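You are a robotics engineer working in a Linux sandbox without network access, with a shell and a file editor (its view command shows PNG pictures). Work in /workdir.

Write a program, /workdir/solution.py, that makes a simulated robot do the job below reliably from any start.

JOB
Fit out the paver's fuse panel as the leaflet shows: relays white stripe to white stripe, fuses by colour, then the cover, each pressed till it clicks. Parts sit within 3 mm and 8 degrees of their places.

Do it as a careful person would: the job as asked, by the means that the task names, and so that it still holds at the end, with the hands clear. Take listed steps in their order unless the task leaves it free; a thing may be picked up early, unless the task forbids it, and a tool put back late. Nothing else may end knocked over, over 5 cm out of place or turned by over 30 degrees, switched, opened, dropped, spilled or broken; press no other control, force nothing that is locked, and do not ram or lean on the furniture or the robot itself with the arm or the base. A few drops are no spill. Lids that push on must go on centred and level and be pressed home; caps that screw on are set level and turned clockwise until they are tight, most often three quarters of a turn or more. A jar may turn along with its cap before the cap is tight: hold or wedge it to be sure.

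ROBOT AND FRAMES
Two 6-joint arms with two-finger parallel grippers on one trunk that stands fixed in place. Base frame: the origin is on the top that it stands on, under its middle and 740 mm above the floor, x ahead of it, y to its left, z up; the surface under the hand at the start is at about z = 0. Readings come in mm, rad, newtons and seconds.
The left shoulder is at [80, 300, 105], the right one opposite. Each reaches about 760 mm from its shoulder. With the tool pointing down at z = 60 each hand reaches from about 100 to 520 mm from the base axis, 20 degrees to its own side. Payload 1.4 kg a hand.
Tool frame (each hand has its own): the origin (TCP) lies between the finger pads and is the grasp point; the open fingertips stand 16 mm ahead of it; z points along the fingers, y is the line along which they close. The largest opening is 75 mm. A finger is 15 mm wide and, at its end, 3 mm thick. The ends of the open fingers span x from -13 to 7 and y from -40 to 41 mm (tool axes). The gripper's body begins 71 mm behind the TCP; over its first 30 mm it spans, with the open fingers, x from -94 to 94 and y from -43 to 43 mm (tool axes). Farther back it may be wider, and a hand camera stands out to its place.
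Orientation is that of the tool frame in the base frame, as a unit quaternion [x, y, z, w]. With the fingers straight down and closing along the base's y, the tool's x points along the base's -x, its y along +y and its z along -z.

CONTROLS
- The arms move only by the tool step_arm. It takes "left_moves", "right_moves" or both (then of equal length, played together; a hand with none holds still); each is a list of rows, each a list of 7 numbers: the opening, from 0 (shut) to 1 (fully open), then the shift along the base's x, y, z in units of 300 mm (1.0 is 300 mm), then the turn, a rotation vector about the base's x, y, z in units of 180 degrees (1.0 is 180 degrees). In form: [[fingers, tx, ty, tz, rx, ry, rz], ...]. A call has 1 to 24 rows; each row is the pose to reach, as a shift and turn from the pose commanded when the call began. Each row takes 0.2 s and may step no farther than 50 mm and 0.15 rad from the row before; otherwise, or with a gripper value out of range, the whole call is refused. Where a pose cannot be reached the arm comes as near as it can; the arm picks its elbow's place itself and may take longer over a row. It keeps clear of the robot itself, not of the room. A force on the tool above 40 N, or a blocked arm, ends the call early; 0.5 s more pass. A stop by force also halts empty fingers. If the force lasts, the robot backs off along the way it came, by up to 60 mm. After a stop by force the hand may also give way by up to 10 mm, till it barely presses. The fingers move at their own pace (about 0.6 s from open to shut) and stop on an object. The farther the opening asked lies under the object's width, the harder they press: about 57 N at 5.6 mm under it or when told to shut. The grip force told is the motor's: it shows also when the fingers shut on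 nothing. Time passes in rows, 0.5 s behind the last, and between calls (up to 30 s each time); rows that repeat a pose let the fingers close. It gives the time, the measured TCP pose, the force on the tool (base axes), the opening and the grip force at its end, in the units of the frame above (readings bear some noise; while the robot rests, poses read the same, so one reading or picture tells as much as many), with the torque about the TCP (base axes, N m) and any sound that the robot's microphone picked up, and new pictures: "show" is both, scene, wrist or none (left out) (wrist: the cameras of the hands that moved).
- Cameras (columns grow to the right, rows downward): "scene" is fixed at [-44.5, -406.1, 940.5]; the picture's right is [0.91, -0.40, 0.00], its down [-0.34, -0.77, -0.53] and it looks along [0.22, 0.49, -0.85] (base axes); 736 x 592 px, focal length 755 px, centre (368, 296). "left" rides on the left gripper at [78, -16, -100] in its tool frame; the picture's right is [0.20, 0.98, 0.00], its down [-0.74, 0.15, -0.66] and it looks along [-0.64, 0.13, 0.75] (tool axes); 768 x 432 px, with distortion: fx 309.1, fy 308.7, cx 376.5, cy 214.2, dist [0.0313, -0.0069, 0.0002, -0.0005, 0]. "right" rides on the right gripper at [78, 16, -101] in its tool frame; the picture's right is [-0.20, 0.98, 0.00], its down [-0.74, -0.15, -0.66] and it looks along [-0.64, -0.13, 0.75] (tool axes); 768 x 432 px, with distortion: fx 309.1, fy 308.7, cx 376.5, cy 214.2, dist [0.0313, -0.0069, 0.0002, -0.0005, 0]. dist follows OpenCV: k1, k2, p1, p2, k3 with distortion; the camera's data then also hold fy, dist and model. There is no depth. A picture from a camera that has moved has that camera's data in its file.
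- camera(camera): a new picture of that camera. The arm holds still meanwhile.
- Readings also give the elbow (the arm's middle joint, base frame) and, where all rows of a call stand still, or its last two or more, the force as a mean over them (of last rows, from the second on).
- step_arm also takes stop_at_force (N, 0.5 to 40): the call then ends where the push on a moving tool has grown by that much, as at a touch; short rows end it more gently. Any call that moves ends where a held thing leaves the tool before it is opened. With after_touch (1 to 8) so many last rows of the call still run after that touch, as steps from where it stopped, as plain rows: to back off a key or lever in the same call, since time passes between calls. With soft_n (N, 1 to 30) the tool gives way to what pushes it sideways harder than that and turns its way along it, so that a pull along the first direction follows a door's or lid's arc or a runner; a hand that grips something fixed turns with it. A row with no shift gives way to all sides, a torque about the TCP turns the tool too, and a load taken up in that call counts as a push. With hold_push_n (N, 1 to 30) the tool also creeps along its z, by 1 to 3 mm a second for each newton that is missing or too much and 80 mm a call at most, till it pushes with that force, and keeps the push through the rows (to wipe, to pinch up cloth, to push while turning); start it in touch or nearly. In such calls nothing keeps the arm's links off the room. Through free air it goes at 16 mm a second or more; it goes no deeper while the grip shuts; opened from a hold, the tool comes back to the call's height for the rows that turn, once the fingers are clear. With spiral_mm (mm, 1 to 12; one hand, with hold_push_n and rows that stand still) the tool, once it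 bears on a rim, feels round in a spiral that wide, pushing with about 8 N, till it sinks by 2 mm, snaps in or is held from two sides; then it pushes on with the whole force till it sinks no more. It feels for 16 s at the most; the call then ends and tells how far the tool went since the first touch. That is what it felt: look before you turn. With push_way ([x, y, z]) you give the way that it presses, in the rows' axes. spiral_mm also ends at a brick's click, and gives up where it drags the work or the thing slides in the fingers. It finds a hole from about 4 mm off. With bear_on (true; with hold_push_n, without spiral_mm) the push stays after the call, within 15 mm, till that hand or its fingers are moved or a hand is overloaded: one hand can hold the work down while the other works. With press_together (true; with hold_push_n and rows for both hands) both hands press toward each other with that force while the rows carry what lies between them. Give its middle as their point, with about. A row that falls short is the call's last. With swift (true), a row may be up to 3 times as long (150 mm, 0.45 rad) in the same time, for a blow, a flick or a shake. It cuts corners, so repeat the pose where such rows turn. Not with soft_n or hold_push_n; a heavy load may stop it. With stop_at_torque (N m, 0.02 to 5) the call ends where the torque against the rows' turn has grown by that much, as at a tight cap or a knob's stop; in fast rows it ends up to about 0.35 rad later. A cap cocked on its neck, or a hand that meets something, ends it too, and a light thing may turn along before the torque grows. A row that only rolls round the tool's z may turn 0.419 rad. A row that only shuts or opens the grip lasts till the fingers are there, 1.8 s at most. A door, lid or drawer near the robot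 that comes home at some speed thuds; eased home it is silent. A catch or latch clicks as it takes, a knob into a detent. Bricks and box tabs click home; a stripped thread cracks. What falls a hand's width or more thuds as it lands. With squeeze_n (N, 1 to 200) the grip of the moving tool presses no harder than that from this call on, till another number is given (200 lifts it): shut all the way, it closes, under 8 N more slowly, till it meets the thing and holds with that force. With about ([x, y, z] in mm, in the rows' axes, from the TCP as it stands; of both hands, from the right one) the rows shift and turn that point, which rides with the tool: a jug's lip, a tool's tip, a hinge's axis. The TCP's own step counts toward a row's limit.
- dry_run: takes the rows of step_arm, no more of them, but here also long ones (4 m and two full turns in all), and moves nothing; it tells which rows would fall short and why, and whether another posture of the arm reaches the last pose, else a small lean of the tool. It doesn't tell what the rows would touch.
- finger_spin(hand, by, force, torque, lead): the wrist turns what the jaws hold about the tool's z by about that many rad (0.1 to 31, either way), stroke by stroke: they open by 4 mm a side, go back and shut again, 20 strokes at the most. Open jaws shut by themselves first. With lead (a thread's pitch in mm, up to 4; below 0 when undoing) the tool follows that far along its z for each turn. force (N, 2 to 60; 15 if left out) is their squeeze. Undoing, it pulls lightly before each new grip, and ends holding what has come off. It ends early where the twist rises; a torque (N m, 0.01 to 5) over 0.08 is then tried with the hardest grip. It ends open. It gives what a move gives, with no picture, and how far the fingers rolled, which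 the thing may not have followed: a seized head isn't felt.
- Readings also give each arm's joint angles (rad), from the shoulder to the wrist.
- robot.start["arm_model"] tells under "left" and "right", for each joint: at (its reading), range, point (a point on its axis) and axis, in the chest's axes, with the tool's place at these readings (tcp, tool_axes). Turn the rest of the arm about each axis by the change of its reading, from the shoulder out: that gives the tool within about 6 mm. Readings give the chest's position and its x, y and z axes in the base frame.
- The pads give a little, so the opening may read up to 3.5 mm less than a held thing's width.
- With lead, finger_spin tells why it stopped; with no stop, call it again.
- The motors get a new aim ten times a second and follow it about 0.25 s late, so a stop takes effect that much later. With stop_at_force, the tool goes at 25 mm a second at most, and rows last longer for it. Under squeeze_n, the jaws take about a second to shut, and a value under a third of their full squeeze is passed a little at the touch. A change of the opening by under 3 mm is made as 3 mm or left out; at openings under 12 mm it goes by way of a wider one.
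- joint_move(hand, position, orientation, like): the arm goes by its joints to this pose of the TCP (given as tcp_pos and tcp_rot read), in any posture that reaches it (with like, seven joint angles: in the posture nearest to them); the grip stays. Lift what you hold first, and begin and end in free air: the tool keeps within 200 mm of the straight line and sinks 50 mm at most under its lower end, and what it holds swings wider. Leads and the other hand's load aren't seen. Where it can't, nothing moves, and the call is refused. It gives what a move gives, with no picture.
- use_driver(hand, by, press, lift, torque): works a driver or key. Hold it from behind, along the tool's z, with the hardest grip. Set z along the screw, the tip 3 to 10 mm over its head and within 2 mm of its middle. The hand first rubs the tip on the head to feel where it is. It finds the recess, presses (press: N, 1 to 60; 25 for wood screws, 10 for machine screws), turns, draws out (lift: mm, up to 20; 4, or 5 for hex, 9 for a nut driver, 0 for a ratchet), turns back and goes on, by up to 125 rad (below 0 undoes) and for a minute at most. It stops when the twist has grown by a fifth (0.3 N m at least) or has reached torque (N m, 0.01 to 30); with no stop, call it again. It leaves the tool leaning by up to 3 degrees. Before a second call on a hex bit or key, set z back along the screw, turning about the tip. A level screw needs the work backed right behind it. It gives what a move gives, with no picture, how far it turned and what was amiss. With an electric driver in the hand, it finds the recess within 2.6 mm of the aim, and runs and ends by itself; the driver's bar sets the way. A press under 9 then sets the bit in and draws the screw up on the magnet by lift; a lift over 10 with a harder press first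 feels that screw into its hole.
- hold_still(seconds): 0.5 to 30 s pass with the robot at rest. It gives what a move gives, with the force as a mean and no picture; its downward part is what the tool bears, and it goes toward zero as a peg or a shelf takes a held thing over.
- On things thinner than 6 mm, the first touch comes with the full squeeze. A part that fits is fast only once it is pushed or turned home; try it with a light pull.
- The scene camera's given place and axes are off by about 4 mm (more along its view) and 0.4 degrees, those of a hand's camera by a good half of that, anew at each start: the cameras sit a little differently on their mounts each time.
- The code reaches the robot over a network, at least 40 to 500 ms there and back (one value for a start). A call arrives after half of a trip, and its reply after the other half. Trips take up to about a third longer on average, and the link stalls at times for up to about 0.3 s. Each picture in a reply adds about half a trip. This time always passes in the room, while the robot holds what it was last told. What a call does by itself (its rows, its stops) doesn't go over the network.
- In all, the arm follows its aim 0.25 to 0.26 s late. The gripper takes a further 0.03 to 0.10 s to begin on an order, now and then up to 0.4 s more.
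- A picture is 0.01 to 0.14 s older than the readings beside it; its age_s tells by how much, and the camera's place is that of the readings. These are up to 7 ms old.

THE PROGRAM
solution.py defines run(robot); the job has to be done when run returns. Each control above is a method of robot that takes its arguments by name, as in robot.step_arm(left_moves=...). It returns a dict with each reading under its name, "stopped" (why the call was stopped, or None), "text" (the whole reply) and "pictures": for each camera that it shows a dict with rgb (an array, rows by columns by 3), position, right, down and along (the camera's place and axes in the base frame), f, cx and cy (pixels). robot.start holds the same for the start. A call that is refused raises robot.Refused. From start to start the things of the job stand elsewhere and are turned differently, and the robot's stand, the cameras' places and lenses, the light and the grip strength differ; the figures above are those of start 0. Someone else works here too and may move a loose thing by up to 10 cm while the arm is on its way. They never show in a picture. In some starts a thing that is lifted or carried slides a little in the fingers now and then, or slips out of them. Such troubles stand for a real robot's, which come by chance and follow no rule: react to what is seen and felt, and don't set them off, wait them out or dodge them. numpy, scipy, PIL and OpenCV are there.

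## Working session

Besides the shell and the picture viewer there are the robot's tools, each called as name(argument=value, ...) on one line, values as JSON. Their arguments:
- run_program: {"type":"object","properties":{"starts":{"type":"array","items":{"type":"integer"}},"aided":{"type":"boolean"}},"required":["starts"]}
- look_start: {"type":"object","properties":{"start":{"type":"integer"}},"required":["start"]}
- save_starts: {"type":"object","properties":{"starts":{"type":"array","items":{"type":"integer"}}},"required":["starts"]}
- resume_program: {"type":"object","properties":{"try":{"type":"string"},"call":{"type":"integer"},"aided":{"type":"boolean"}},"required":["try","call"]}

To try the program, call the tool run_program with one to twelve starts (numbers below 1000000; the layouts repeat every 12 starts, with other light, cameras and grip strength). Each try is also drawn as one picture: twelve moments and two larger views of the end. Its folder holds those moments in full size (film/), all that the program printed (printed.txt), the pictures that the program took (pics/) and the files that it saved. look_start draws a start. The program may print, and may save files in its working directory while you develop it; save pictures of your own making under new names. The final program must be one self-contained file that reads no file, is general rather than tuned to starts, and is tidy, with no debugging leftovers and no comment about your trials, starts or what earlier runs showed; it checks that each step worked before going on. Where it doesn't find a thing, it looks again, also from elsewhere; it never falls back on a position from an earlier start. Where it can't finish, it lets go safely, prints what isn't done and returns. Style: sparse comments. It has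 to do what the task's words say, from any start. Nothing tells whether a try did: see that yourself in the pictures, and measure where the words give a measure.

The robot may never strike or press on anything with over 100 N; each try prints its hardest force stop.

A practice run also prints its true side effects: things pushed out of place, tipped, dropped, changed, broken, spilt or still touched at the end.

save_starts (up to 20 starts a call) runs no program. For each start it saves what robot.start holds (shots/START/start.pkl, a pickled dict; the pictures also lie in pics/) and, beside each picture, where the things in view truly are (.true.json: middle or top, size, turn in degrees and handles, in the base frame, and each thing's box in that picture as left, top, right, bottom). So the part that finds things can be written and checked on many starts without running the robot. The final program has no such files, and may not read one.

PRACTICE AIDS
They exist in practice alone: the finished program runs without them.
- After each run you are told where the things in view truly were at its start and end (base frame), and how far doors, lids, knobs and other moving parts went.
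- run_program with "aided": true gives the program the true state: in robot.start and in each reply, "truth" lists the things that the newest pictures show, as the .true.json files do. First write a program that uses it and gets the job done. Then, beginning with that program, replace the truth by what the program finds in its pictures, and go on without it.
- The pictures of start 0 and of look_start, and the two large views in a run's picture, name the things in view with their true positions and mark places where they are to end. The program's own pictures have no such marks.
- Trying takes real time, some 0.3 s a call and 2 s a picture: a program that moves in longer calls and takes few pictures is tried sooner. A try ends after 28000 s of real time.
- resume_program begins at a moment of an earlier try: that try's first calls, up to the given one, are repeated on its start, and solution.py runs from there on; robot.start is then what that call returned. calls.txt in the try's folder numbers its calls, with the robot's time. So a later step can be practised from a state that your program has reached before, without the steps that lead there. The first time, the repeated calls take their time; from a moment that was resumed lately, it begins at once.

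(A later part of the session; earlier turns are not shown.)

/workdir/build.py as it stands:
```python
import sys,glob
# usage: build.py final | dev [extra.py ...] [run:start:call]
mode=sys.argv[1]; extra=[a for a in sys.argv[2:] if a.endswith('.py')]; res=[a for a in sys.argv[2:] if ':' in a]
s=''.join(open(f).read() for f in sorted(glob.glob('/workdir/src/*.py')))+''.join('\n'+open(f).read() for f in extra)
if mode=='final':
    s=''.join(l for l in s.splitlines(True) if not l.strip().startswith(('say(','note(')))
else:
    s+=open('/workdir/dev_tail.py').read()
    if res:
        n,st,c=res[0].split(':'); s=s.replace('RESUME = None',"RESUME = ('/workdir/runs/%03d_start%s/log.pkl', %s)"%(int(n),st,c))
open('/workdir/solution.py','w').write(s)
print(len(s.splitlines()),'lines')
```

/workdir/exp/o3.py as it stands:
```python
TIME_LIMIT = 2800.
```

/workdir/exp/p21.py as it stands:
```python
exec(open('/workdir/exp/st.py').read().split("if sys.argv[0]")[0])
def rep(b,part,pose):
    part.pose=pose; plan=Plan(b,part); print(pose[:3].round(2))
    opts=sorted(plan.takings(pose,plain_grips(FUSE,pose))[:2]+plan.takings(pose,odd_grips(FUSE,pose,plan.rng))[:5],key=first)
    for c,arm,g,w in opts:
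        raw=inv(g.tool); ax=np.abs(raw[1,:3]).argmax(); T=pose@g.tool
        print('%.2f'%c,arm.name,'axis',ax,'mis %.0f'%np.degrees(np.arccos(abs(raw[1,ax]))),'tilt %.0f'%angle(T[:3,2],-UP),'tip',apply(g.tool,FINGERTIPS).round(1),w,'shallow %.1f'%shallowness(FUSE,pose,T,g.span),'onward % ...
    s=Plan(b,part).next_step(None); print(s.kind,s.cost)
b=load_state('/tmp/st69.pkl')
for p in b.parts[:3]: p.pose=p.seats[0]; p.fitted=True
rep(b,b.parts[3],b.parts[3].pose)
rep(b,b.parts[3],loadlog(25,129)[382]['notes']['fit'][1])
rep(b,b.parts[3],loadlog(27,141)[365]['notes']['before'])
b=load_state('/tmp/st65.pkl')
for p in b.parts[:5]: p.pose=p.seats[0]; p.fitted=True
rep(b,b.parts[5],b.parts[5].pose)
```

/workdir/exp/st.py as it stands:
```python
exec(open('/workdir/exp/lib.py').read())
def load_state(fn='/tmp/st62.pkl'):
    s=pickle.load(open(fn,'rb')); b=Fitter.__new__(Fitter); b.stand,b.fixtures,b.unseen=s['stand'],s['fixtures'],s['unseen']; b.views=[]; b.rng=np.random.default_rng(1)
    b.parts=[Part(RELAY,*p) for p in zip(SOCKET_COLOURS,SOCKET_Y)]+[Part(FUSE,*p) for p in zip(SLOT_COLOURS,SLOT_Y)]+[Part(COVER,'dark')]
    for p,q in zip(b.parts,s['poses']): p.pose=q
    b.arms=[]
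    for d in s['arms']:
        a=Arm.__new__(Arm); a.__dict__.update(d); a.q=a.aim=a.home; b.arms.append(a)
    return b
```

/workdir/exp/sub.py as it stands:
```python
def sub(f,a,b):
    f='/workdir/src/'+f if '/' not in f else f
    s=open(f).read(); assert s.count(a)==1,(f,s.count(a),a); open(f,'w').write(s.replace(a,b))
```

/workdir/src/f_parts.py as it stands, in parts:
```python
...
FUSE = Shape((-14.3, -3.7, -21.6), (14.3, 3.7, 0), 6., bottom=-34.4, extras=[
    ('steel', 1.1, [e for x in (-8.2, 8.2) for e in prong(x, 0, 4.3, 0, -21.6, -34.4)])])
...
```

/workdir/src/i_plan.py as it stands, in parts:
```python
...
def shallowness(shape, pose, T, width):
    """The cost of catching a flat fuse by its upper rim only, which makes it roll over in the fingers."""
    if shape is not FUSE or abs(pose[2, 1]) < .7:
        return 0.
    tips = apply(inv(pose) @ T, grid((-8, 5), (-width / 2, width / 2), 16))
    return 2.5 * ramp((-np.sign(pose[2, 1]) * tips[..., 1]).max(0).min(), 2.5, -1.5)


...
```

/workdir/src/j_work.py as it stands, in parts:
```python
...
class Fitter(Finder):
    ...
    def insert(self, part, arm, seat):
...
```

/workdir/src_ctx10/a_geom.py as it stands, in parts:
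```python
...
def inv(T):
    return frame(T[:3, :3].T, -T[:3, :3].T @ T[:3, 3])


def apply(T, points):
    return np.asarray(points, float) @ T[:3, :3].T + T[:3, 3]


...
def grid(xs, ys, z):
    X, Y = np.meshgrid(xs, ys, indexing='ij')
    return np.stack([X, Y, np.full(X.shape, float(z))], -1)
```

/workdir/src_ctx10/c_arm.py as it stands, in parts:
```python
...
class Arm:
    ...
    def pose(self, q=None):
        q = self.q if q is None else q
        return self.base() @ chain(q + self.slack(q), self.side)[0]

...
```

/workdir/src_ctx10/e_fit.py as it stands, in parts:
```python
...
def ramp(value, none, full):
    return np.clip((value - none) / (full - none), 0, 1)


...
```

```bash
cd /workdir; cat src/g_bench.py src/h_find.py
```

```text
# ---------------------------------------------------------------- looking round

TABLE = box(ORIGIN, (-3000, -3000, -500), (3000, 3000, 0))
PANEL = [box(ORIGIN, (-55, -165, -9), (55, 165, 10)), box(ORIGIN, (-29.5, -126.5, 0), (29.5, 126.5, 28)),
         box(ORIGIN, (-26, -122.5, 0), (26, 122.5, BLOCK_TOP)), box(ORIGIN, (-7, -144, 0), (7, 144, 31))]
BACK_OF_BENCH = [box(ORIGIN, (275, -1500, 0), (1500, 1500, 215)), box(ORIGIN, (412, -1500, 0), (1500, 1500, 1500))]
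CLUTTER = box(ORIGIN, (-3000, -3000, 0), (3000, 3000, 45))
LEAFLET_ROOM = box(shift(55) @ frame(ry(25)), (0, -420, -50), (300, 260, 310))


class Bench:
    """What is known of the work place, and the ways to learn more."""

    def __init__(self, robot):
        self.robot = robot
        self.arms = [Arm(robot, 'left'), Arm(robot, 'right')]
        self.stand = np.eye(4)
        self.fixtures, self.unseen = [], [LEAFLET_ROOM]
        self.parts, self.views = [], []
        self.rng = np.random.default_rng(1)

    def part_boxes(self, without=None):
        return [box(part.pose, part.shape.foot, part.shape.hi + .3)
                for part in self.parts if part is not without and part.pose is not None]

    def boxes(self, without=None):
        fixed = [TABLE, *PANEL, *BACK_OF_BENCH, *self.fixtures, *self.unseen]
        return fixed + robot_boxes(self.stand) + robot_bounds(self.stand) + self.part_boxes(without)

    def other(self, arm):
        return self.arms[arm is self.arms[0]]

    def room(self, arm):
        return Room([*self.boxes(), CLUTTER, *arm_boxes(self.other(arm))])

    def go(self, arm, q, margin, **options):
        if arm.lost:
            arm.reset()
        for share in (1, 3, .3):
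            path = route(arm, q, self.room(arm), share * margin)
            with contextlib.suppress(Barred):
                if path:
                    return arm.send(arm.lead(path), wary=True, **options)
        raise Barred('there is no clear way')

    def park(self, arm):
        if np.abs(arm.q - arm.home).max() > 5:
            self.go(arm, arm.home, 15., hold=0)

    def travel(self, arm, q, margin=15., **options):
        if q is None:
            raise Trouble('out of reach')
        self.park(self.other(arm))
        try:
            self.go(arm, q, margin, **options)
        except Barred:
            self.park(arm)
            self.go(arm, q, margin, **options)

    def look(self, arm):
        """Takes a picture, and lets the panel in it improve the arm's calibration."""
        view = arm.view()
        view.screens = arm_boxes(self.other(arm))
        F = arm.predict(view.q)[1]
        F = F[:3] + np.cross(F[3:].T, -view.pose[:3, 3]).T
        reach = 2.5 * np.sqrt(np.trace(F @ arm.doubt @ F.T))
        held = [box(arm.pose() @ arm.part.held, arm.part.shape.foot, arm.part.shape.hi, 2.)] if arm.part else []
        fitted = Room([TABLE, *held, *self.part_boxes()])
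        usable = view.sees(view.project(MARKS[:, :3])) & ~fitted.hides(view.pose[:3, 3], MARKS[:, :3])
        if reach > 25:
            panel = find_panel(view, self.stand)
            if panel is not None:
                view.pose, reach, usable = inv(panel) @ view.pose, 8., np.ones(len(MARKS), bool)
        sighting = sight_panel(view, usable, reach) if reach <= 25 and usable.sum() >= 8 else None
        if sighting is not None:
            say('sight', arm.name, 'reach', reach, gap(sighting[0] @ inv(arm.eye()), arm.pose(view.q)) * [1, 1, 1, 57, 57, 57])
            sighted, info = sighting
            weight = np.linalg.solve(np.eye(6) + info * np.repeat([.3, .0012], 3) ** 2, info)
            arm.sightings.append((view.q, sighted, weight))
            arm.calibrate()
        view.pose = arm.predict(view.q)[0]
        note(pose=view.pose, q=view.q)
        return view

    def locate_panel(self):
        """Draws both hands in and finds the panel, which is the frame for all that follows."""
        views = [View(self.robot.start['pictures']['scene'])]
        for arm in self.arms:
            views.append(arm.view())
            arm.reset()
            arm.opening = 0.
        for turn in (0, -30, -55, -10):
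            for arm in self.arms:
                arm.send(arm.lead([arm.posture(turn, 200, 205, 12)]), hold=2)
            for attempt in range(2):
                panel = next((T for T in (find_panel(view, self.stand) for view in views) if T is not None), None)
                if panel is not None:
                    self.stand = self.arms[0].stand = self.arms[1].stand = inv(panel)
                    return self.choose_homes()
                views = [arm.view() for arm in self.arms] if attempt == 0 else []
        raise Trouble('the panel is nowhere to be seen')

    def choose_homes(self):
        room = Room(self.boxes())
        for arm in self.arms:
            homes = [arm.posture(65, out, height, 17) for out, height in ((290, 220), (240, 270), (190, 280))]
            homes = np.clip(homes, arm.limits[:, 0] + 3, arm.limits[:, 1] - 3)
            arm.home = max(homes, key=lambda q: min(room.gaps(arm, q, 40).min(), 40))

    def lookouts(self, arm, count, targets, distance, margin):
        """Safe joint angles that put one of the targets in the clear part of the hand's picture."""
        room, found = self.room(arm), []
        for _ in range(60 * count):
            target = targets[self.rng.integers(len(targets))]
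            swing = heading(target - apply(arm.base(), (60, 300 * arm.side, 0)))
            yaw, pitch, roll, right, down, far = self.rng.uniform(
                (-115, -25, -25, -.6, -.5, distance[0]), (115, 35, 25, .6, -.25, distance[1]))
            seen_at = apply(arm.eye(), far * unit(np.array([right, down, 1])))
            q = arm.solve(tool(target, swing + yaw, pitch, roll) @ shift(*-seen_at), 6.)
            if q is not None and room.gaps(arm, q, 40).min() > margin:
                found.append(q)
                if len(found) == count:
                    break
        return found

    def cells(self):
        """Places on the table within reach of a hand."""
        cells = grid(np.arange(-500, 200, 25), np.arange(-600, 601, 25), 12).reshape(-1, 3)
        x, y, _ = apply(inv(self.stand), cells).T
        inside = (x > -40) & (np.abs(y) < 520) & (np.hypot(x - 60, np.abs(y) - 300) < 620)
        return cells[inside & (Room(robot_boxes(self.stand)).distances(cells).min(0) > 0)]

    def coverage(self, arm, qs, cells):
        """How well each cell shows from each set of joint angles."""
        view = arm.blinkered(self.robot.start['pictures'][arm.name], 0, 12)
        screens = Room(PANEL[:3] + robot_boxes(self.stand) + arm_boxes(self.other(arm)))
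        for q in qs:
            view.pose = arm.pose(q) @ arm.eye()
            rays = view.pose[:3, 3] - cells
            shown = view.sees(view.project(cells)) & ~screens.hides(view.pose[:3, 3], cells)
            yield shown * np.minimum(1, (350 / norm(rays, axis=1)) ** 2 * (unit(rays)[:, 2] / .7) ** 2)

    def explore(self, arm, cells, need):
        """Takes pictures till the arm is calibrated and the cells on its side have been seen."""
        self.park(self.other(arm))
        own = apply(inv(self.stand), cells)[:, 1] * arm.side > -40
        qs = self.lookouts(arm, 120, cells[own], (240, 380), 30) if own.any() else []
        if len(arm.sightings) < 9:
            qs += self.lookouts(arm, 80, MARKS[:18, :3], (200, 330), 30)
        shown = list(self.coverage(arm, qs, np.vstack([MARKS[:, :3], cells])))
        noise = np.diag(np.repeat([.5, .002], 3) ** 2)

        def gain(k):
            marks, table = shown[k][:len(MARKS)], shown[k][len(MARKS):]
            value = 15 * np.minimum(table, need)[own].sum() / max(own.sum(), 1)
            if len(arm.sightings) < 9 and (marks > .6).sum() >= 16:
                F = arm.predict(qs[k])[1]
                value += 1 + .3 * np.linalg.slogdet(np.linalg.solve(noise, F @ arm.doubt @ F.T + noise))[1]
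                value += marks.sum() * (not arm.sightings)
            return value

        for _ in range(min(24, len(qs))):
            gains = np.array([gain(k) for k in range(len(qs))])
            if gains.max() < .45:
                break
            k = int(np.argmax(gains * (1 - norm(np.array(qs) - arm.q, axis=1) / 500)))
            q, table = qs.pop(k), shown.pop(k)[len(MARKS):]
            with contextlib.suppress(Trouble):
                self.travel(arm, q, 25, hold=3, show='wrist')
                self.views.append(self.look(arm))
                need -= np.minimum(table, need)

    def survey(self):
        cells = self.cells()
        need = np.full(len(cells), 2.)
        for arm in self.arms[::-1]:
            self.explore(arm, cells, need)
            if len(arm.sightings) < 5:
                raise Trouble('the panel shows too badly to calibrate the arms on')
        say('views', len(self.views), 'uncovered', int((need > 1).sum()), 'of', len(cells))
        true = np.array([arm.pose(arm.start)[:3, 3] for arm in self.arms])
        read = np.array([chain(arm.start, arm.side)[0][:3, 3] for arm in self.arms])
        R = rz(heading(true[0] - true[1]) - heading(read[0] - read[1]))
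        self.stand = frame(R, (true.mean(0) - R @ read.mean(0)) * (1, 1, 0))
        for view in self.views:
            view.pose = view.arm.predict(view.q)[0]

    def close_up(self, point, distance):
        """Adds a picture of a point, from another side than the other views."""
        best, screens = [], Room(PANEL[:3] + robot_boxes(self.stand))
        for arm in self.arms:
            for q in self.lookouts(arm, 40, [point], (distance, distance + 90), 18):
                eye = (arm.pose(q) @ arm.eye())[:3, 3]
                if not screens.hides(eye, point[None] + 4 * UP)[0]:
                    novelty = min([60.] + [angle(eye - point, view.pose[:3, 3] - point) for view in self.views])
                    busy = np.abs(self.other(arm).q - self.other(arm).home).max() > 5
                    value = (novelty - norm(eye - point) / 4 - abs(angle(eye - point, UP) - 30) / 1.5
                             - norm(q - arm.q) / 12 - 20 * busy)
                    best.append((value, arm, q))
        if not best:
            raise Trouble('no place to look from')
        _, arm, q = max(best, key=first)
        self.travel(arm, q, hold=3, show='wrist')
        self.views.append(self.look(arm))


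# ---------------------------------------------------------------- finding things

CHART_X, CHART_Y = np.arange(-520., 270., 4.), np.arange(-640., 640., 4.)
LEVELS = (4., 14., 26., 40.)


class Finder(Bench):
    """Finds the rack, the leaflet and the parts in the pictures."""

    def screens(self, view):
        return Room(PANEL[:3] + self.fixtures + robot_boxes(self.stand) + view.screens)

    def clarity(self, view, points):
        """How well each point shows in a view; zero where it is hidden."""
        eye = view.pose[:3, 3]
        shown = ((points - eye) @ view.pose[:3, 2] > 40) & view.sees(view.project(points))
        shown[shown] = ~self.screens(view).hides(eye, points[shown])
        return shown * (250 / norm(eye - points, axis=1)) ** 2 * np.maximum(unit(eye - points)[:, 2], 0)

    def witnesses(self, points, count):
        """The views that show some points best, from different sides."""
        sights, chosen = [view.pose[:3, 3] - points.mean(0) for view in self.views], []
        values = np.array([self.clarity(view, points) for view in self.views])
        values = values.mean(1) * (values > 0).mean(1)
        while len(chosen) < count and values.max() > .02:
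            k = int(values.argmax())
            chosen.append(self.views[k])
            values *= [min(1., angle(sight, sights[k]) / 25) ** 2 for sight in sights]
        return chosen

    def chart(self, paints, levels):
        """Per paint and level, a map of how well the views agree that the paint is there."""
        cells = np.array([grid(CHART_X, CHART_Y, z) for z in levels])
        total, maps = np.full(cells.shape[:3], .03), {paint: np.zeros(cells.shape[:3]) for paint in paints}
        for view in self.views:
            pixels, masks = view.project(cells), paint_masks(view)
            weight = view.sees(pixels) * 1.
            weight[weight > 0] = np.sqrt(self.clarity(view, cells[weight > 0]))
            total += weight
            for paint in paints:
                maps[paint] += weight * view.sample(pixels, masks[paint]().astype(np.float32))
        return {paint: (maps[paint] / total).astype(np.float32) for paint in paints}

    def find_bar(self, shape, colour, patches):
        """A long flat thing on the table, from a pattern of (paint, weight, half width, from, to) on its top."""
        top, yaws = -shape.lo[2], range(0, 180, 6)
        maps = self.chart({patch[0] for patch in patches}, [top])
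        offsets, cells = grid(*[np.arange(-160., 161., 4.)] * 2, 0), grid(CHART_X, CHART_Y, top)
        match = np.zeros((len(yaws), *cells.shape[:2]))
        for layer, yaw in zip(match, yaws):
            x, y, _ = np.abs(np.moveaxis(offsets @ rz(yaw), -1, 0))
            for paint, weight, half, near, far in patches:
                kernel = ((x < half) & (y >= near) & (y < far)).astype(np.float32)
                layer += weight * cv2.filter2D(maps[paint][0], -1, kernel / kernel.sum())
        match[:, apply(inv(self.stand), cells)[..., 0] < -30] = -1
        best = (.3, None)
        for _ in range(6):
            k, i, j = np.unravel_index(match.argmax(), match.shape)
            match[:, norm(cells - cells[i, j], axis=2) < 50] = -1
            pose = frame(rz(yaws[k]), cells[i, j])
            views = self.witnesses(apply(pose, corners(shape.lo, shape.hi) * (1, 1, 0)), 5)
            if views and best[0] < .55:
                evidence = [Evidence(view, shape, colour, apply(pose, shape.middle), 30) for view in views]
                fits = [refine(evidence, pose @ shift(0, y), (4, 4, 0, 0, 0, 2), (3., 1.5, .5)) for y in (-12, 0, 12)]
                pose = max(fits, key=second)[0]
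                say('bar', colour, pose[:3, 3], heading(pose[:, 0]), np.array(quality(evidence, pose)), len(views))
                best = max(best, (quality(evidence, pose)[0] * (1 - .25 * (len(views) == 1)), pose), key=first)
        return best[1]

    def find_fixtures(self):
        """Puts the true leaflet and rack in the place of the room that was kept free for them."""
        seeds = np.array([frame(rz(yaw), (x, y, 0)) @ frame(ry(-60))
                          for x in range(50, 230, 15) for y in range(-300, 300, 20) for yaw in range(-35, 36, 7)])
        board = grid(np.arange(100, 201, 50), np.arange(-300, 201, 100), 60).reshape(-1, 3)
        evidence = [Evidence(view, LEAFLET, 'pale', board.mean(0), 300) for view in self.witnesses(board, 6)]
        if evidence:
            pose = max((refine(evidence, seed, (8, 12, 0, 0, 0, 4), (8., 4., 2., 1.))
                        for seed in best_seeds(evidence, seeds, 3, 10.)), key=second)[0]
            say('leaflet', pose[:3, 3], heading(pose[:, 0]), np.array(quality(evidence, pose)))
            if quality(evidence, pose)[0] > .2:
                self.fixtures.append(box(pose, (0, -214, -160), (308, 214, 0), 3.))
                self.fixtures.append(box(pose @ frame(ry(60)), (0, -214, 0), (200, 214, 6), 3.))
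                self.unseen.pop()
        pose = self.find_bar(RACK, 'pale', [('pale', 2, 20, 0, 118), ('pale', -2, 40, 0, 150)])
        if pose is not None:
            self.fixtures += [box(pose, RACK.lo, RACK.hi), box(pose, (-21, -138, -18), (21, 138, -13)),
                              box(pose, (-6, -133, -18), (6, 133, -8))]

    def judge(self, part, point):
        """Fits a part near a point; gives its merit and its pose."""
        views = self.witnesses(point + corners((-10, -10, 2), (10, 10, 8)), 4)
        if not views:
            return 0., ORIGIN
        evidence = [Evidence(view, part.shape, part.colour, point) for view in views]
        pose = fit_loose(evidence, point)
        outline, filled, _ = quality(evidence, pose)
        say('  fit', part.name, apply(pose, part.shape.middle), pose[:3, 2], len(views), float(outline), float(filled))
        odd = apart(part.shape, pose, nearest_rest(part.shape, pose)) > 1
        return outline * min(1., filled / .6) * (1 - .15 * odd) * (1 - .25 * (len(views) == 1)), pose

    def candidates(self, part, maps, taken):
        """Points where the views agree on a part's colour, the likeliest first."""
        size, power = (3, 1) if part.shape is FUSE else (5, 4 if part.colour == 'grey' else 2)
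        likely = np.array([(cv2.blur(level, (size,) * 2) - 1.2 * cv2.blur(level, (3 * size + 6,) * 2)) * (1 - z / 120)
                           for level, z in zip(maps[part.colour] ** power, LEVELS)])
        if part.shape is RELAY:
            likely *= .3 + .7 * ramp(cv2.dilate(cv2.blur(maps['brass'][1], (2, 2)), np.ones((13, 13))), .05, .3)
        k, i, j = np.nonzero(likely > .04)
        points = np.c_[CHART_X[i], CHART_Y[j], np.array(LEVELS)[k]]
        values = likely[k, i, j] * ramp(taken.distances(points).min(0), -4, 3 if part.shape is FUSE else 12)
        if part.near is not None:
            values *= 1 + 4 * ramp(norm((points - part.near)[:, :2], axis=1), 120, 30)
        while values.max(initial=0) > .04:
            point = points[values.argmax()]
            say('  try', part.name, point, float(values.max()))
            values[norm((points - point)[:, :2], axis=1) < 22] = 0
            yield point

    def find_small(self, parts):
        maps, fits = self.chart({'brass'} | {part.colour for part in parts}, LEVELS), {}
        for part in parts:
            shape, best = part.shape, (.33, None)
            taken = Room(PANEL + self.fixtures + robot_boxes(self.stand) + self.part_boxes())
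            solids = Room([TABLE, *taken.boxes])
            for point in itertools.islice(self.candidates(part, maps, taken), 24):
                key = (part.name, *point)
                merit, pose = fits[key] = fits.get(key) or self.judge(part, point)
                floats = solids.distances(apply(pose, shape.hull)).min() > 6
                if solids.distances(apply(pose, shape.middle)[None]).min() > .6 * shape.half.min():
                    best = max(best, (merit * (1 - .3 * floats), pose), key=first)
                if best[0] > .5:
                    break
            part.place(best[1])

    def find(self, parts):
        for part in parts:
            if part.shape is COVER:
                part.pose = self.find_bar(COVER, 'dark', [('yellow', 1, 20, 82, 112), ('dark', .5, 26, 0, 76)])
        small = [part for part in parts if part.shape is not COVER]
        if small:
            self.find_small(sorted(small, key=lambda part: part.shape is RELAY))
```

```bash
cd /workdir; ls /tmp/st*.pkl | head -30; export OMP_NUM_THREADS=1 OPENBLAS_NUM_THREADS=1; python build.py dev exp/o3.py; time python exp/p21.py
```

```text
/tmp/st14.pkl
/tmp/st26.pkl
/tmp/st38.pkl
/tmp/st50.pkl
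/tmp/st58.pkl
/tmp/st59.pkl
/tmp/st60.pkl
/tmp/st61.pkl
/tmp/st62.pkl
/tmp/st63.pkl
/tmp/st64.pkl
/tmp/st65.pkl
/tmp/st66.pkl
/tmp/st67.pkl
/tmp/st68.pkl
/tmp/st69.pkl
/tmp/st74.pkl
2229 lines
[[  -0.77   -0.01   -0.63  -82.79]
 [  -0.61    0.27    0.74 -105.24]
 [   0.16    0.96   -0.21    5.94]]
3.66 left axis 0 mis 8 tilt 35 tip [  0.3   0.  -18.5] 33.6 shallow 0.4 onward 2.3
3.77 right axis 0 mis 8 tilt 35 tip [  0.3   0.  -18.5] 33.6 shallow 0.4 onward 2.4
4.01 right axis 0 mis 17 tilt 3 tip [ -0.3  -2.8 -13.4] 33.6 shallow 0.6 onward inf
4.49 left axis 2 mis 5 tilt 13 tip [ -7.9  -1.2 -17.9] 51.4 shallow 0.2 onward 2.2
4.49 right axis 2 mis 5 tilt 13 tip [ -7.9  -1.2 -17.9] 51.4 shallow 0.2 onward 2.5
take 5.996745365572134
[[  -0.78   -0.03   -0.63  -83.8 ]
 [  -0.61    0.25    0.75 -105.06]
 [   0.14    0.97   -0.21    5.95]]
3.86 right axis 0 mis 17 tilt 2 tip [ -0.3  -2.8 -13.4] 33.6 shallow 0.4 onward inf
4.52 left axis 2 mis 5 tilt 13 tip [ -7.9  -1.4 -17.9] 51.4 shallow 0.2 onward 2.4
4.52 right axis 2 mis 5 tilt 13 tip [ -7.9  -1.4 -17.9] 51.4 shallow 0.2 onward 2.5
4.62 right axis 2 mis 6 tilt 25 tip [ -8.2  -1.1 -18. ] 44.4 shallow 0.0 onward 2.3
4.65 left axis 2 mis 6 tilt 25 tip [ -8.2  -1.1 -18. ] 44.4 shallow 0.0 onward 2.3
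take 6.9056414038842195
[[   0.78    0.01   -0.63  -83.35]
 [   0.61   -0.26    0.75 -104.86]
 [  -0.15   -0.97   -0.21    6.29]]
3.09 right axis 0 mis 13 tilt 8 tip [  0.3   4.  -13.9] 33.6 shallow 0.0 onward inf
3.09 left axis 0 mis 13 tilt 8 tip [  0.3   4.  -13.9] 33.6 shallow 0.0 onward inf
3.21 left axis 0 mis 13 tilt 22 tip [  0.1   2.5 -15.5] 33.6 shallow 0.0 onward 2.2
3.26 left axis 0 mis 3 tilt 38 tip [ -0.4   0.8 -20.1] 33.6 shallow 0.0 onward 2.5
3.28 right axis 0 mis 13 tilt 22 tip [  0.1   2.5 -15.5] 33.6 shallow 0.0 onward 2.3
take 5.458290909019842
[[  -0.71    0.01    0.7  -150.68]
 [  -0.7    -0.04   -0.71 -143.95]
 [   0.02   -1.      0.04    3.06]]
2.96 right axis 0 mis 1 tilt 15 tip [  0.   -0.3 -16. ] 38.6 shallow 1.0 onward 2.4
3.15 right axis 0 mis 1 tilt 30 tip [  0.   -2.  -14.5] 33.6 shallow 1.1 onward 2.3
3.40 right axis 0 mis 7 tilt 12 tip [ -0.2   0.1 -16.1] 38.6 shallow 1.0 onward 2.4
3.41 right axis 0 mis 11 tilt 18 tip [ -0.4  -0.7 -15.4] 38.6 shallow 1.1 onward 2.3
3.42 right axis 0 mis 2 tilt 30 tip [  0.3  -2.4 -13.6] 33.6 shallow 1.2 onward 2.2
3.46 right axis 0 mis 4 tilt 17 tip [ -0.   -0.8 -11.6] 33.6 shallow 1.0 onward 2.3
3.46 right axis 0 mis 1 tilt 33 tip [  0.2  -2.6 -12.2] 33.6 shallow 1.1 onward 2.3
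drag 0.3086317032706748
real	0m50.933s
user	0m50.840s
sys	0m0.076s
```

```bash
cd /workdir; cat src/c_arm.py
```

```text
# ---------------------------------------------------------------- the arms
# Joint angles are in degrees. Poses are true poses in the panel's frame unless they are called read.

JOINTS = [0, 1, 3, 4, 5, 6]
WRIST = np.array([-44., 0., -166.3])
FOREARM = np.array([-60., 0., 245.])
BACKLASH = np.array([.2, .08, .02, .06, .11, .08])
PLAY = np.array([[.55, .95, .9, 1.1, 1., .9], [.55, 1.1, 1.2, 1.25, 1.05, .9]])
STIFFNESS = np.array([80., 80., 80., 10., 10., 10.]) * np.radians(1)

# What sets the true arm apart from its readings: joint zeros, sag, base and camera mount.
ZERO, SAG, BASE, MOUNT = slice(0, 6), slice(6, 12), slice(12, 18), slice(18, 24)
FAULTS = np.r_[np.zeros(6), 0, .04, .03, .4, .65, 0, np.zeros(12)]
FAULT_SPREAD = np.r_[.5, .7, .9, 3, 2.5, 3.5, .001, .03, .06, .08, .1, .001,
                     30, 30, 8, .012, .016, .08, 2.5, 2.5, 2.5, .004, .004, .004]


def chain(q, side):
    """The tool's read pose, and the places and axes of the joints."""
    R1 = rz(-side * q[0])
    R2, R3, R4 = R1 @ ry(q[1]), R1 @ ry(q[1] + q[2]), R1 @ ry(q[1] + q[2] + q[3])
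    R6 = R4 @ rx(side * (90 - q[4])) @ rz(-side * q[5])
    foot = np.array([60., 300. * side, 105.])
    shoulder = foot + 20 * R1[:, 0]
    elbow = shoulder + 264 * R2[:, 2]
    knuckle = elbow + R3 @ FOREARM
    wrist = knuckle + 74 * R4[:, 2]
    axes = [-side * UP, R1[:, 1], R1[:, 1], R1[:, 1], -side * R4[:, 0], -side * R6[:, 2]]
    return frame(R6, wrist - R6 @ WRIST), np.array([foot, shoulder, elbow, knuckle, wrist, wrist]), np.array(axes)


def joints_for(T, side):
    """The inverse of chain, with the elbow up, or None."""
    wrist = apply(T, WRIST) - (60., 300. * side, 105.)
    swing = heading(wrist)
    R = rz(-swing) @ T[:3, :3]
    lean = heading((R[2, 2], R[0, 2]))
    roll = math.degrees(math.asin(min(1., max(-1., R[1, 2]))))
    spin = heading((rx(roll) @ ry(-lean) @ R)[:, 0])
    c, s = cos_sin(lean)
    out, up = math.hypot(wrist[0], wrist[1]) - 20 - 74 * s, wrist[2] - 74 * c
    length = math.hypot(FOREARM[0], FOREARM[2])
    bend = (out ** 2 + up ** 2 - 264 ** 2 - length ** 2) / (2 * 264 * length)
    if abs(bend) > .97:
        return None
    q1 = heading((up, out)) - heading((264 + length * bend, length * math.sqrt(1 - bend ** 2)))
    q2 = math.degrees(math.acos(bend)) - heading(FOREARM[[2, 0]])
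    return np.array([-side * swing, q1, q2, wrap(lean - q1 - q2), 90 + side * roll, -side * spin])


def jacobian(places, axes, point):
    return np.vstack([np.cross(axes, point - places).T, axes.T])


def gravity_torque(q, side):
    T, places, axes = chain(q, side)
    links = np.array([places[1:3].mean(0), places[2:4].mean(0), places[4], apply(T, (-44, 0, -100))])
    weight = 9.81e-3 * np.array([1.47, .98, .87, .9]) * (np.arange(6)[:, None] <= [1, 2, 3, 5])
    lever = weight @ links - weight.sum(1)[:, None] * places
    return axes[:, 1] * lever[:, 0] - axes[:, 0] * lever[:, 1]


def hand_pieces(width):
    """The two fingers and their rail as convex bodies in the tool's frame."""
    outline = [(5, 0, 16), (-8, 0, 16), (5, 3, 16), (-8, 3, 16), (5, 2, -53), (-72, 2, -53), (5, 23, -53),
               (-72, 23, -53), (5, 2, -66), (-80, 2, -66), (5, 23, -66), (-80, 23, -66)]
    finger = np.array(outline, float) + (0, width / 2, 0)
    return finger, finger * (1, -1, 1), corners((-90, -62, -90), (-2, 62, -63))


class Arm:
    """One arm: its calibration, and moves that allow for the play in its soft joints."""

    def __init__(self, robot, name):
        self.robot, self.name, self.side = robot, name, 1 if name == 'left' else -1
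        self.limits = np.degrees(np.array(robot.start['arm_model'][name]['range'])[JOINTS])
        self.stand = np.eye(4)
        self.faults, self.doubt = FAULTS.copy(), np.diag(FAULT_SPREAD ** 2)
        self.sightings = []
        self.opening = 1.
        self.aim = None
        self.clicks, self.part = 0, None
        self.take(robot.start)
        self.mount = inv(self.read) @ View(robot.start['pictures'][name]).read
        self.start = self.home = self.aim = self.q
        self.play = PLAY.copy()
        self.lost = True

    def take(self, reply):
        self.reply = dict(reply, pictures=dict(reply.get('pictures') or {}))
        self.clicks += any(word in str(reply.get('heard')) for word in ('snap', 'click'))
        self.read = frame(Rotation.from_quat(reply[self.name + '_tcp_rot']).as_matrix(), reply[self.name + '_tcp_pos'])
        self.q = np.degrees(np.array(reply[self.name + '_joint angles'])[JOINTS])
        solved = joints_for(self.read, self.side)
        if solved is not None and np.abs(solved - self.q).max() < .5:
            self.q = (self.q + solved) / 2
        if self.aim is not None:
            self.q -= BACKLASH * np.tanh((self.aim - self.q) / .23)
        self.width, self.force = reply[self.name + '_width'], reply[self.name + '_force']

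    def posture(self, swing, out, height, pitch):
        """Joint angles for a hand that is swung outward round its shoulder."""
        swung = frame(rz(swing * self.side), (60, 300 * self.side, 0))
        return joints_for(swung @ tool((out, 0, height), 0, pitch), self.side)

    def base(self):
        foot = self.stand @ shift(60., 300. * self.side)
        return nudged(foot, self.faults[BASE]) @ shift(-60., -300. * self.side)

    def slack(self, q):
        return self.faults[ZERO] + self.faults[SAG] * gravity_torque(q, self.side)

    def pose(self, q=None):
        q = self.q if q is None else q
        return self.base() @ chain(q + self.slack(q), self.side)[0]

    def eye(self):
        return nudged(self.mount, self.faults[MOUNT])

    def solve(self, T, margin=3.):
        """The joint readings that put the tool at T, or None."""
        true = joints_for(inv(self.base()) @ T, self.side)
        if true is None:
            return None
        q = true - self.slack(true - self.slack(true))
        return q if (q > self.limits[:, 0] + margin).all() and (q < self.limits[:, 1] - margin).all() else None

    def predict(self, q):
        """The camera's pose, and how it changes with each fault."""
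        base, (T, places, axes) = self.base(), chain(q + self.slack(q), self.side)
        camera = base @ T @ self.eye()
        J = jacobian(apply(base, places), axes @ base[:3, :3].T, camera[:3, 3]) * np.radians(1)
        whole = np.eye(6)
        whole[:3, 3:] = np.cross(np.eye(3), camera[:3, 3] - apply(base, (60., 300. * self.side, 0))).T
        mount = np.kron(np.eye(2), (base @ T)[:3, :3])
        return camera, np.hstack([J, J * gravity_torque(q, self.side), whole, mount])

    def calibrate(self):
        hold = np.diag(FAULT_SPREAD ** -2.)
        for _ in range(3):
            H, g = hold.copy(), hold @ (FAULTS - self.faults)
            for q, sighted, weight in self.sightings:
                camera, F = self.predict(q)
                miss = gap(sighted, camera)
                weight = weight / (1 + miss @ weight @ miss / 40 * (len(self.sightings) > 4))
                H += F.T @ weight @ F
                g += F.T @ weight @ miss
            self.faults += np.linalg.solve(H, g)
        self.doubt = np.linalg.inv(H)

    def leeway(self, q, width):
        """How far the hand keeps from where the robot guards its own body."""
        T, places, _ = chain(q, self.side)
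        balls = hand_balls(round(width), self.side)
        points, upper = apply(T, balls[:, :3]), places[2] - places[1]
        share = np.clip((points - places[1]) @ upper / (upper @ upper), 0, 1)
        to_upper_arm = norm(points - places[1] - share[:, None] * upper, axis=1) - 43
        return (np.minimum(to_upper_arm, GUARDED.distances(points).min(0)) - balls[:, 3]).min()

    def widest(self):
        return max(self.width, 75 * self.opening)

    def call(self, name, **arguments):
        try:
            return getattr(self.robot, name)(**arguments)
        except self.robot.Refused as refusal:
            raise Trouble(f'{name} was refused: {refusal}') from None

    def reset(self):
        """Commands the aim outright, since relative moves drift from it; only in free air."""
        T = chain(self.aim, self.side)[0]
        self.take(self.call('joint_move', hand=self.name, position=T[:3, 3].tolist(),
                            orientation=Rotation.from_matrix(T[:3, :3]).as_quat().tolist(),
                            like=np.insert(np.radians(self.aim), 2, 0.).tolist()))
        self.lost = False

    def moves(self, aims):
        start = chain(self.aim, self.side)[0]
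        steps = [gap(chain(aim, self.side)[0], start) for aim in aims]
        return [[self.opening, *map(float, step[:3] / 300), *map(float, step[3:] / np.pi)] for step in steps]

    def send(self, aims, hold=1, show=None, wary=False, **options):
        """Commands a run of joint angles."""
        rows, last = [], self.aim
        for aim in aims:
            aim = np.clip(aim, self.limits[:, 0] + .3, self.limits[:, 1] - .3)
            for count in itertools.count(1):
                part = np.linspace(last, aim, count + 1)
                poses = [chain(a, self.side)[0] for a in part]
                steps = np.array([gap(b, a) for a, b in zip(poses, poses[1:])])
                if norm(steps[:, :3], axis=1).max() < 48 and norm(steps[:, 3:], axis=1).max() < .145:
                    break
            rows += list(part[1:])
            last = aim
        rows += [last] * hold
        while rows:
            moves = self.moves(rows[:24])
            count = next((k for k, move in enumerate(moves) if norm(move[4:]) > .9), len(moves))
            order = {self.name + '_moves': moves[:count]}
            near = wary or len(aims) and any(a[2] > 135 or self.leeway(a, self.widest()) < 25 for a in rows[:count])
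            if near and 'fall short' in self.call('dry_run', **order)['text']:
                raise Barred(f'the {self.name} arm would come too near the robot')
            if show and count == len(rows):
                order['show'] = show
            reply = self.call('step_arm', **order, **options)
            self.aim, rows = rows[count - 1], rows[count:]
            self.take(reply)
            if reply['stopped'] or 'out of reach' in reply['text']:
                self.aim, self.lost = self.q, True
                raise Trouble(f"the {self.name} arm stopped: {reply['stopped'] or 'out of reach'}")

    def lead(self, path, insist=False):
        """Aims that drag each joint along a path through its play; one that is to stay is eased, so as not to creep."""
        aims, last, offset = [], self.q, self.aim - self.q
        for q in path:
            moves = np.abs(q - last) > .06
            up, down = self.play[0], -self.play[1]
            if insist:
                up, down = np.maximum(up, offset), np.minimum(down, offset)
            eased = np.clip(offset, -.6 * self.play[1], .6 * self.play[0]) if insist else offset
            offset = np.where(moves, np.where(q > last, up, down), eased)
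            last = np.where(moves, q, last)
            aims.append(last + offset)
        return aims

    def jacobian(self, point):
        base, (_, places, axes) = self.base(), chain(self.q + self.slack(self.q), self.side)
        return jacobian(apply(base, places), axes @ base[:3, :3].T, point) * np.radians(1)

    def settle(self, T, tip=(0, 0, 16), within=.7, tries=6, lever=50.):
        """Works a point of the tool onto its place, mostly with the finer joints of the wrist."""
        weight = np.array([1, 1, .5, 50, 50, lever])
        for attempt in range(tries + 1):
            now = self.pose()
            miss = gap(T @ shift(*tip), now @ shift(*tip)) * weight
            if max(norm(miss[:3]) / within, norm(miss[3:]) / 1.2) < 1 + attempt / 8 or attempt == tries:
                return
            J = self.jacobian(apply(now, tip)) * weight[:, None]
            free = (np.abs(np.linalg.lstsq(J, miss, rcond=None)[0]) > .25) | (np.arange(6) > 2)
            step, before = np.zeros(6), self.q
            step[free] = np.linalg.lstsq(J[:, free], miss, rcond=None)[0]
            try:
                self.send(self.lead([self.q + step], True))
            except Barred:
                return
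            offset, moved = self.aim - self.q, np.abs(self.q - before) > .2
            for way, seen in zip(self.play, (offset, -offset)):
                way += .3 * (moved & (np.abs(seen - way) < .4 * way)) * (seen - way)

    def follow(self, poses, **options):
        path = [self.solve(T, -15.) for T in poses]
        if any(q is None for q in path):
            raise Trouble('out of reach')
        self.send(self.lead(path), **options)

    def slide(self, T, pace=15., **options):
        """Moves the tool along a straight line."""
        start = self.pose()
        step = gap(T, start)
        count = math.ceil(max(norm(step[:3]) / pace, np.degrees(norm(step[3:])) / 5, 1))
        self.follow([nudged(start, step * k / count) for k in range(1, count + 1)], **options)

    def grip(self, width, hold=4, squeeze=200, **options):
        self.opening = float(np.clip(width / 75., 0, 1))
        self.send([], hold, squeeze_n=squeeze, **options)

    def push(self, T, tip, force, **options):
        """Bears down with a point of the tool, on the vertical through its place at T."""
        T = raised(T, apply(self.pose(), tip)[2] - apply(T, tip)[2])
        give = -force * 1e-3 * self.jacobian(apply(T, tip))[2] / np.radians(1) / STIFFNESS
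        q = self.solve(T, -9.)
        aim = (self.q if q is None else q) + give + np.tanh(give / .3) * self.play.mean(0)
        self.send(np.linspace(self.aim, aim, 3)[1:], **options)

    def blinkered(self, picture, width, grow):
        view = View(picture)
        view.arm, view.q, view.pose = self, self.q, self.eye()
        for piece in hand_pieces(width):
            view.hide(piece, grow)
        view.pose = self.pose() @ self.eye()
        return view

    def view(self):
        """The picture of the last reply, or a new one."""
        picture = self.reply['pictures'].pop(self.name, None)
        return self.blinkered(picture or self.robot.camera(camera=self.name)['pictures'][self.name], self.width, 2)
```

```bash
cd /workdir; cp -r src src_ctx11; python - <<'E'
import sys; sys.path.insert(0,'exp')
from sub import sub
sub('src/i_plan.py','''    """The cost of catching a flat fuse by its upper rim only, which makes it roll over in the fingers."""
    if shape is not FUSE or abs(pose[2, 1]) < .7:
        return 0.
    tips = apply(inv(pose) @ T, grid((-8, 5), (-width / 2, width / 2), 16))
    return 2.5 * ramp((-np.sign(pose[2, 1]) * tips[..., 1]).max(0).min(), 2.5, -1.5)
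''','''    """The cost of catching a flat fuse by its upper rim only, or aslant, which makes it roll over in the fingers."""
    if shape is not FUSE or abs(pose[2, 1]) < .7:
        return 0.
    tips = apply(inv(pose) @ T, grid((-8, 5), (-width / 2, width / 2), 16))
    aslant = ramp(abs(pose[2, 1]), .992, .975) * (abs(T[:3, 1] @ pose[:3, 0]) > .7)
    return 2.5 * ramp((-np.sign(pose[2, 1]) * tips[..., 1]).max(0).min(), 2.5, -1.5) + 1.7 * aslant
''')
E
export OMP_NUM_THREADS=1 OPENBLAS_NUM_THREADS=1; python build.py dev exp/o3.py; time python exp/p21.py
```

```text
2230 lines
[[  -0.77   -0.01   -0.63  -82.79]
 [  -0.61    0.27    0.74 -105.24]
 [   0.16    0.96   -0.21    5.94]]
4.49 left axis 2 mis 5 tilt 13 tip [ -7.9  -1.2 -17.9] 51.4 shallow 0.2 onward 2.2
4.49 right axis 2 mis 5 tilt 13 tip [ -7.9  -1.2 -17.9] 51.4 shallow 0.2 onward 2.5
4.57 right axis 2 mis 5 tilt 19 tip [ -6.4  -1.  -18. ] 39.4 shallow 0.0 onward 2.2
4.62 right axis 2 mis 6 tilt 25 tip [ -8.2  -1.  -18.1] 44.4 shallow 0.0 onward 2.3
4.66 right axis 2 mis 8 tilt 25 tip [ -6.3  -0.8 -18.3] 44.4 shallow 0.0 onward 2.6
take 6.716407179704049
[[  -0.78   -0.03   -0.63  -83.8 ]
 [  -0.61    0.25    0.75 -105.06]
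 [   0.14    0.97   -0.21    5.95]]
4.52 left axis 2 mis 5 tilt 13 tip [ -7.9  -1.4 -17.9] 51.4 shallow 0.2 onward 2.2
4.52 right axis 2 mis 5 tilt 13 tip [ -7.9  -1.4 -17.9] 51.4 shallow 0.2 onward 2.5
4.62 right axis 2 mis 6 tilt 25 tip [ -8.2  -1.1 -18. ] 44.4 shallow 0.0 onward 2.4
4.65 left axis 2 mis 6 tilt 25 tip [ -8.2  -1.1 -18. ] 44.4 shallow 0.0 onward 2.4
4.70 right axis 2 mis 8 tilt 25 tip [ -6.3  -0.9 -18.3] 44.4 shallow 0.0 onward 2.3
take 6.744577785517406
[[   0.78    0.01   -0.63  -83.35]
 [   0.61   -0.26    0.75 -104.86]
 [  -0.15   -0.97   -0.21    6.29]]
4.22 left axis 2 mis 2 tilt 11 tip [  5.4   2.2 -17.8] 44.4 shallow 0.0 onward 2.3
4.24 right axis 2 mis 2 tilt 11 tip [  5.4   2.2 -17.8] 44.4 shallow 0.0 onward 2.2
4.52 left axis 2 mis 5 tilt 12 tip [  2.5   2.3 -17.9] 39.4 shallow 0.0 onward 2.2
4.54 right axis 2 mis 5 tilt 12 tip [  2.5   2.3 -17.9] 39.4 shallow 0.0 onward 2.3
4.70 left axis 2 mis 10 tilt 12 tip [  4.5   1.7 -18.1] 51.4 shallow 0.6 onward 2.2
take 6.453808184088997
[[  -0.71    0.01    0.7  -150.68]
 [  -0.7    -0.04   -0.71 -143.95]
 [   0.02   -1.      0.04    3.06]]
2.96 right axis 0 mis 1 tilt 15 tip [  0.   -0.3 -16. ] 38.6 shallow 1.0 onward 2.4
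3.15 right axis 0 mis 1 tilt 30 tip [  0.   -2.  -14.5] 33.6 shallow 1.1 onward 2.3
3.40 right axis 0 mis 7 tilt 12 tip [ -0.2   0.1 -16.1] 38.6 shallow 1.0 onward 2.4
3.41 right axis 0 mis 11 tilt 18 tip [ -0.4  -0.7 -15.4] 38.6 shallow 1.1 onward 2.3
3.42 right axis 0 mis 2 tilt 30 tip [  0.3  -2.4 -13.6] 33.6 shallow 1.2 onward 2.2
3.46 right axis 0 mis 4 tilt 17 tip [ -0.   -0.8 -11.6] 33.6 shallow 1.0 onward 2.3
3.46 right axis 0 mis 1 tilt 33 tip [  0.2  -2.6 -12.2] 33.6 shallow 1.1 onward 2.3
drag 0.3086317032706748
real	0m55.067s
user	0m54.624s
sys	0m0.103s
```

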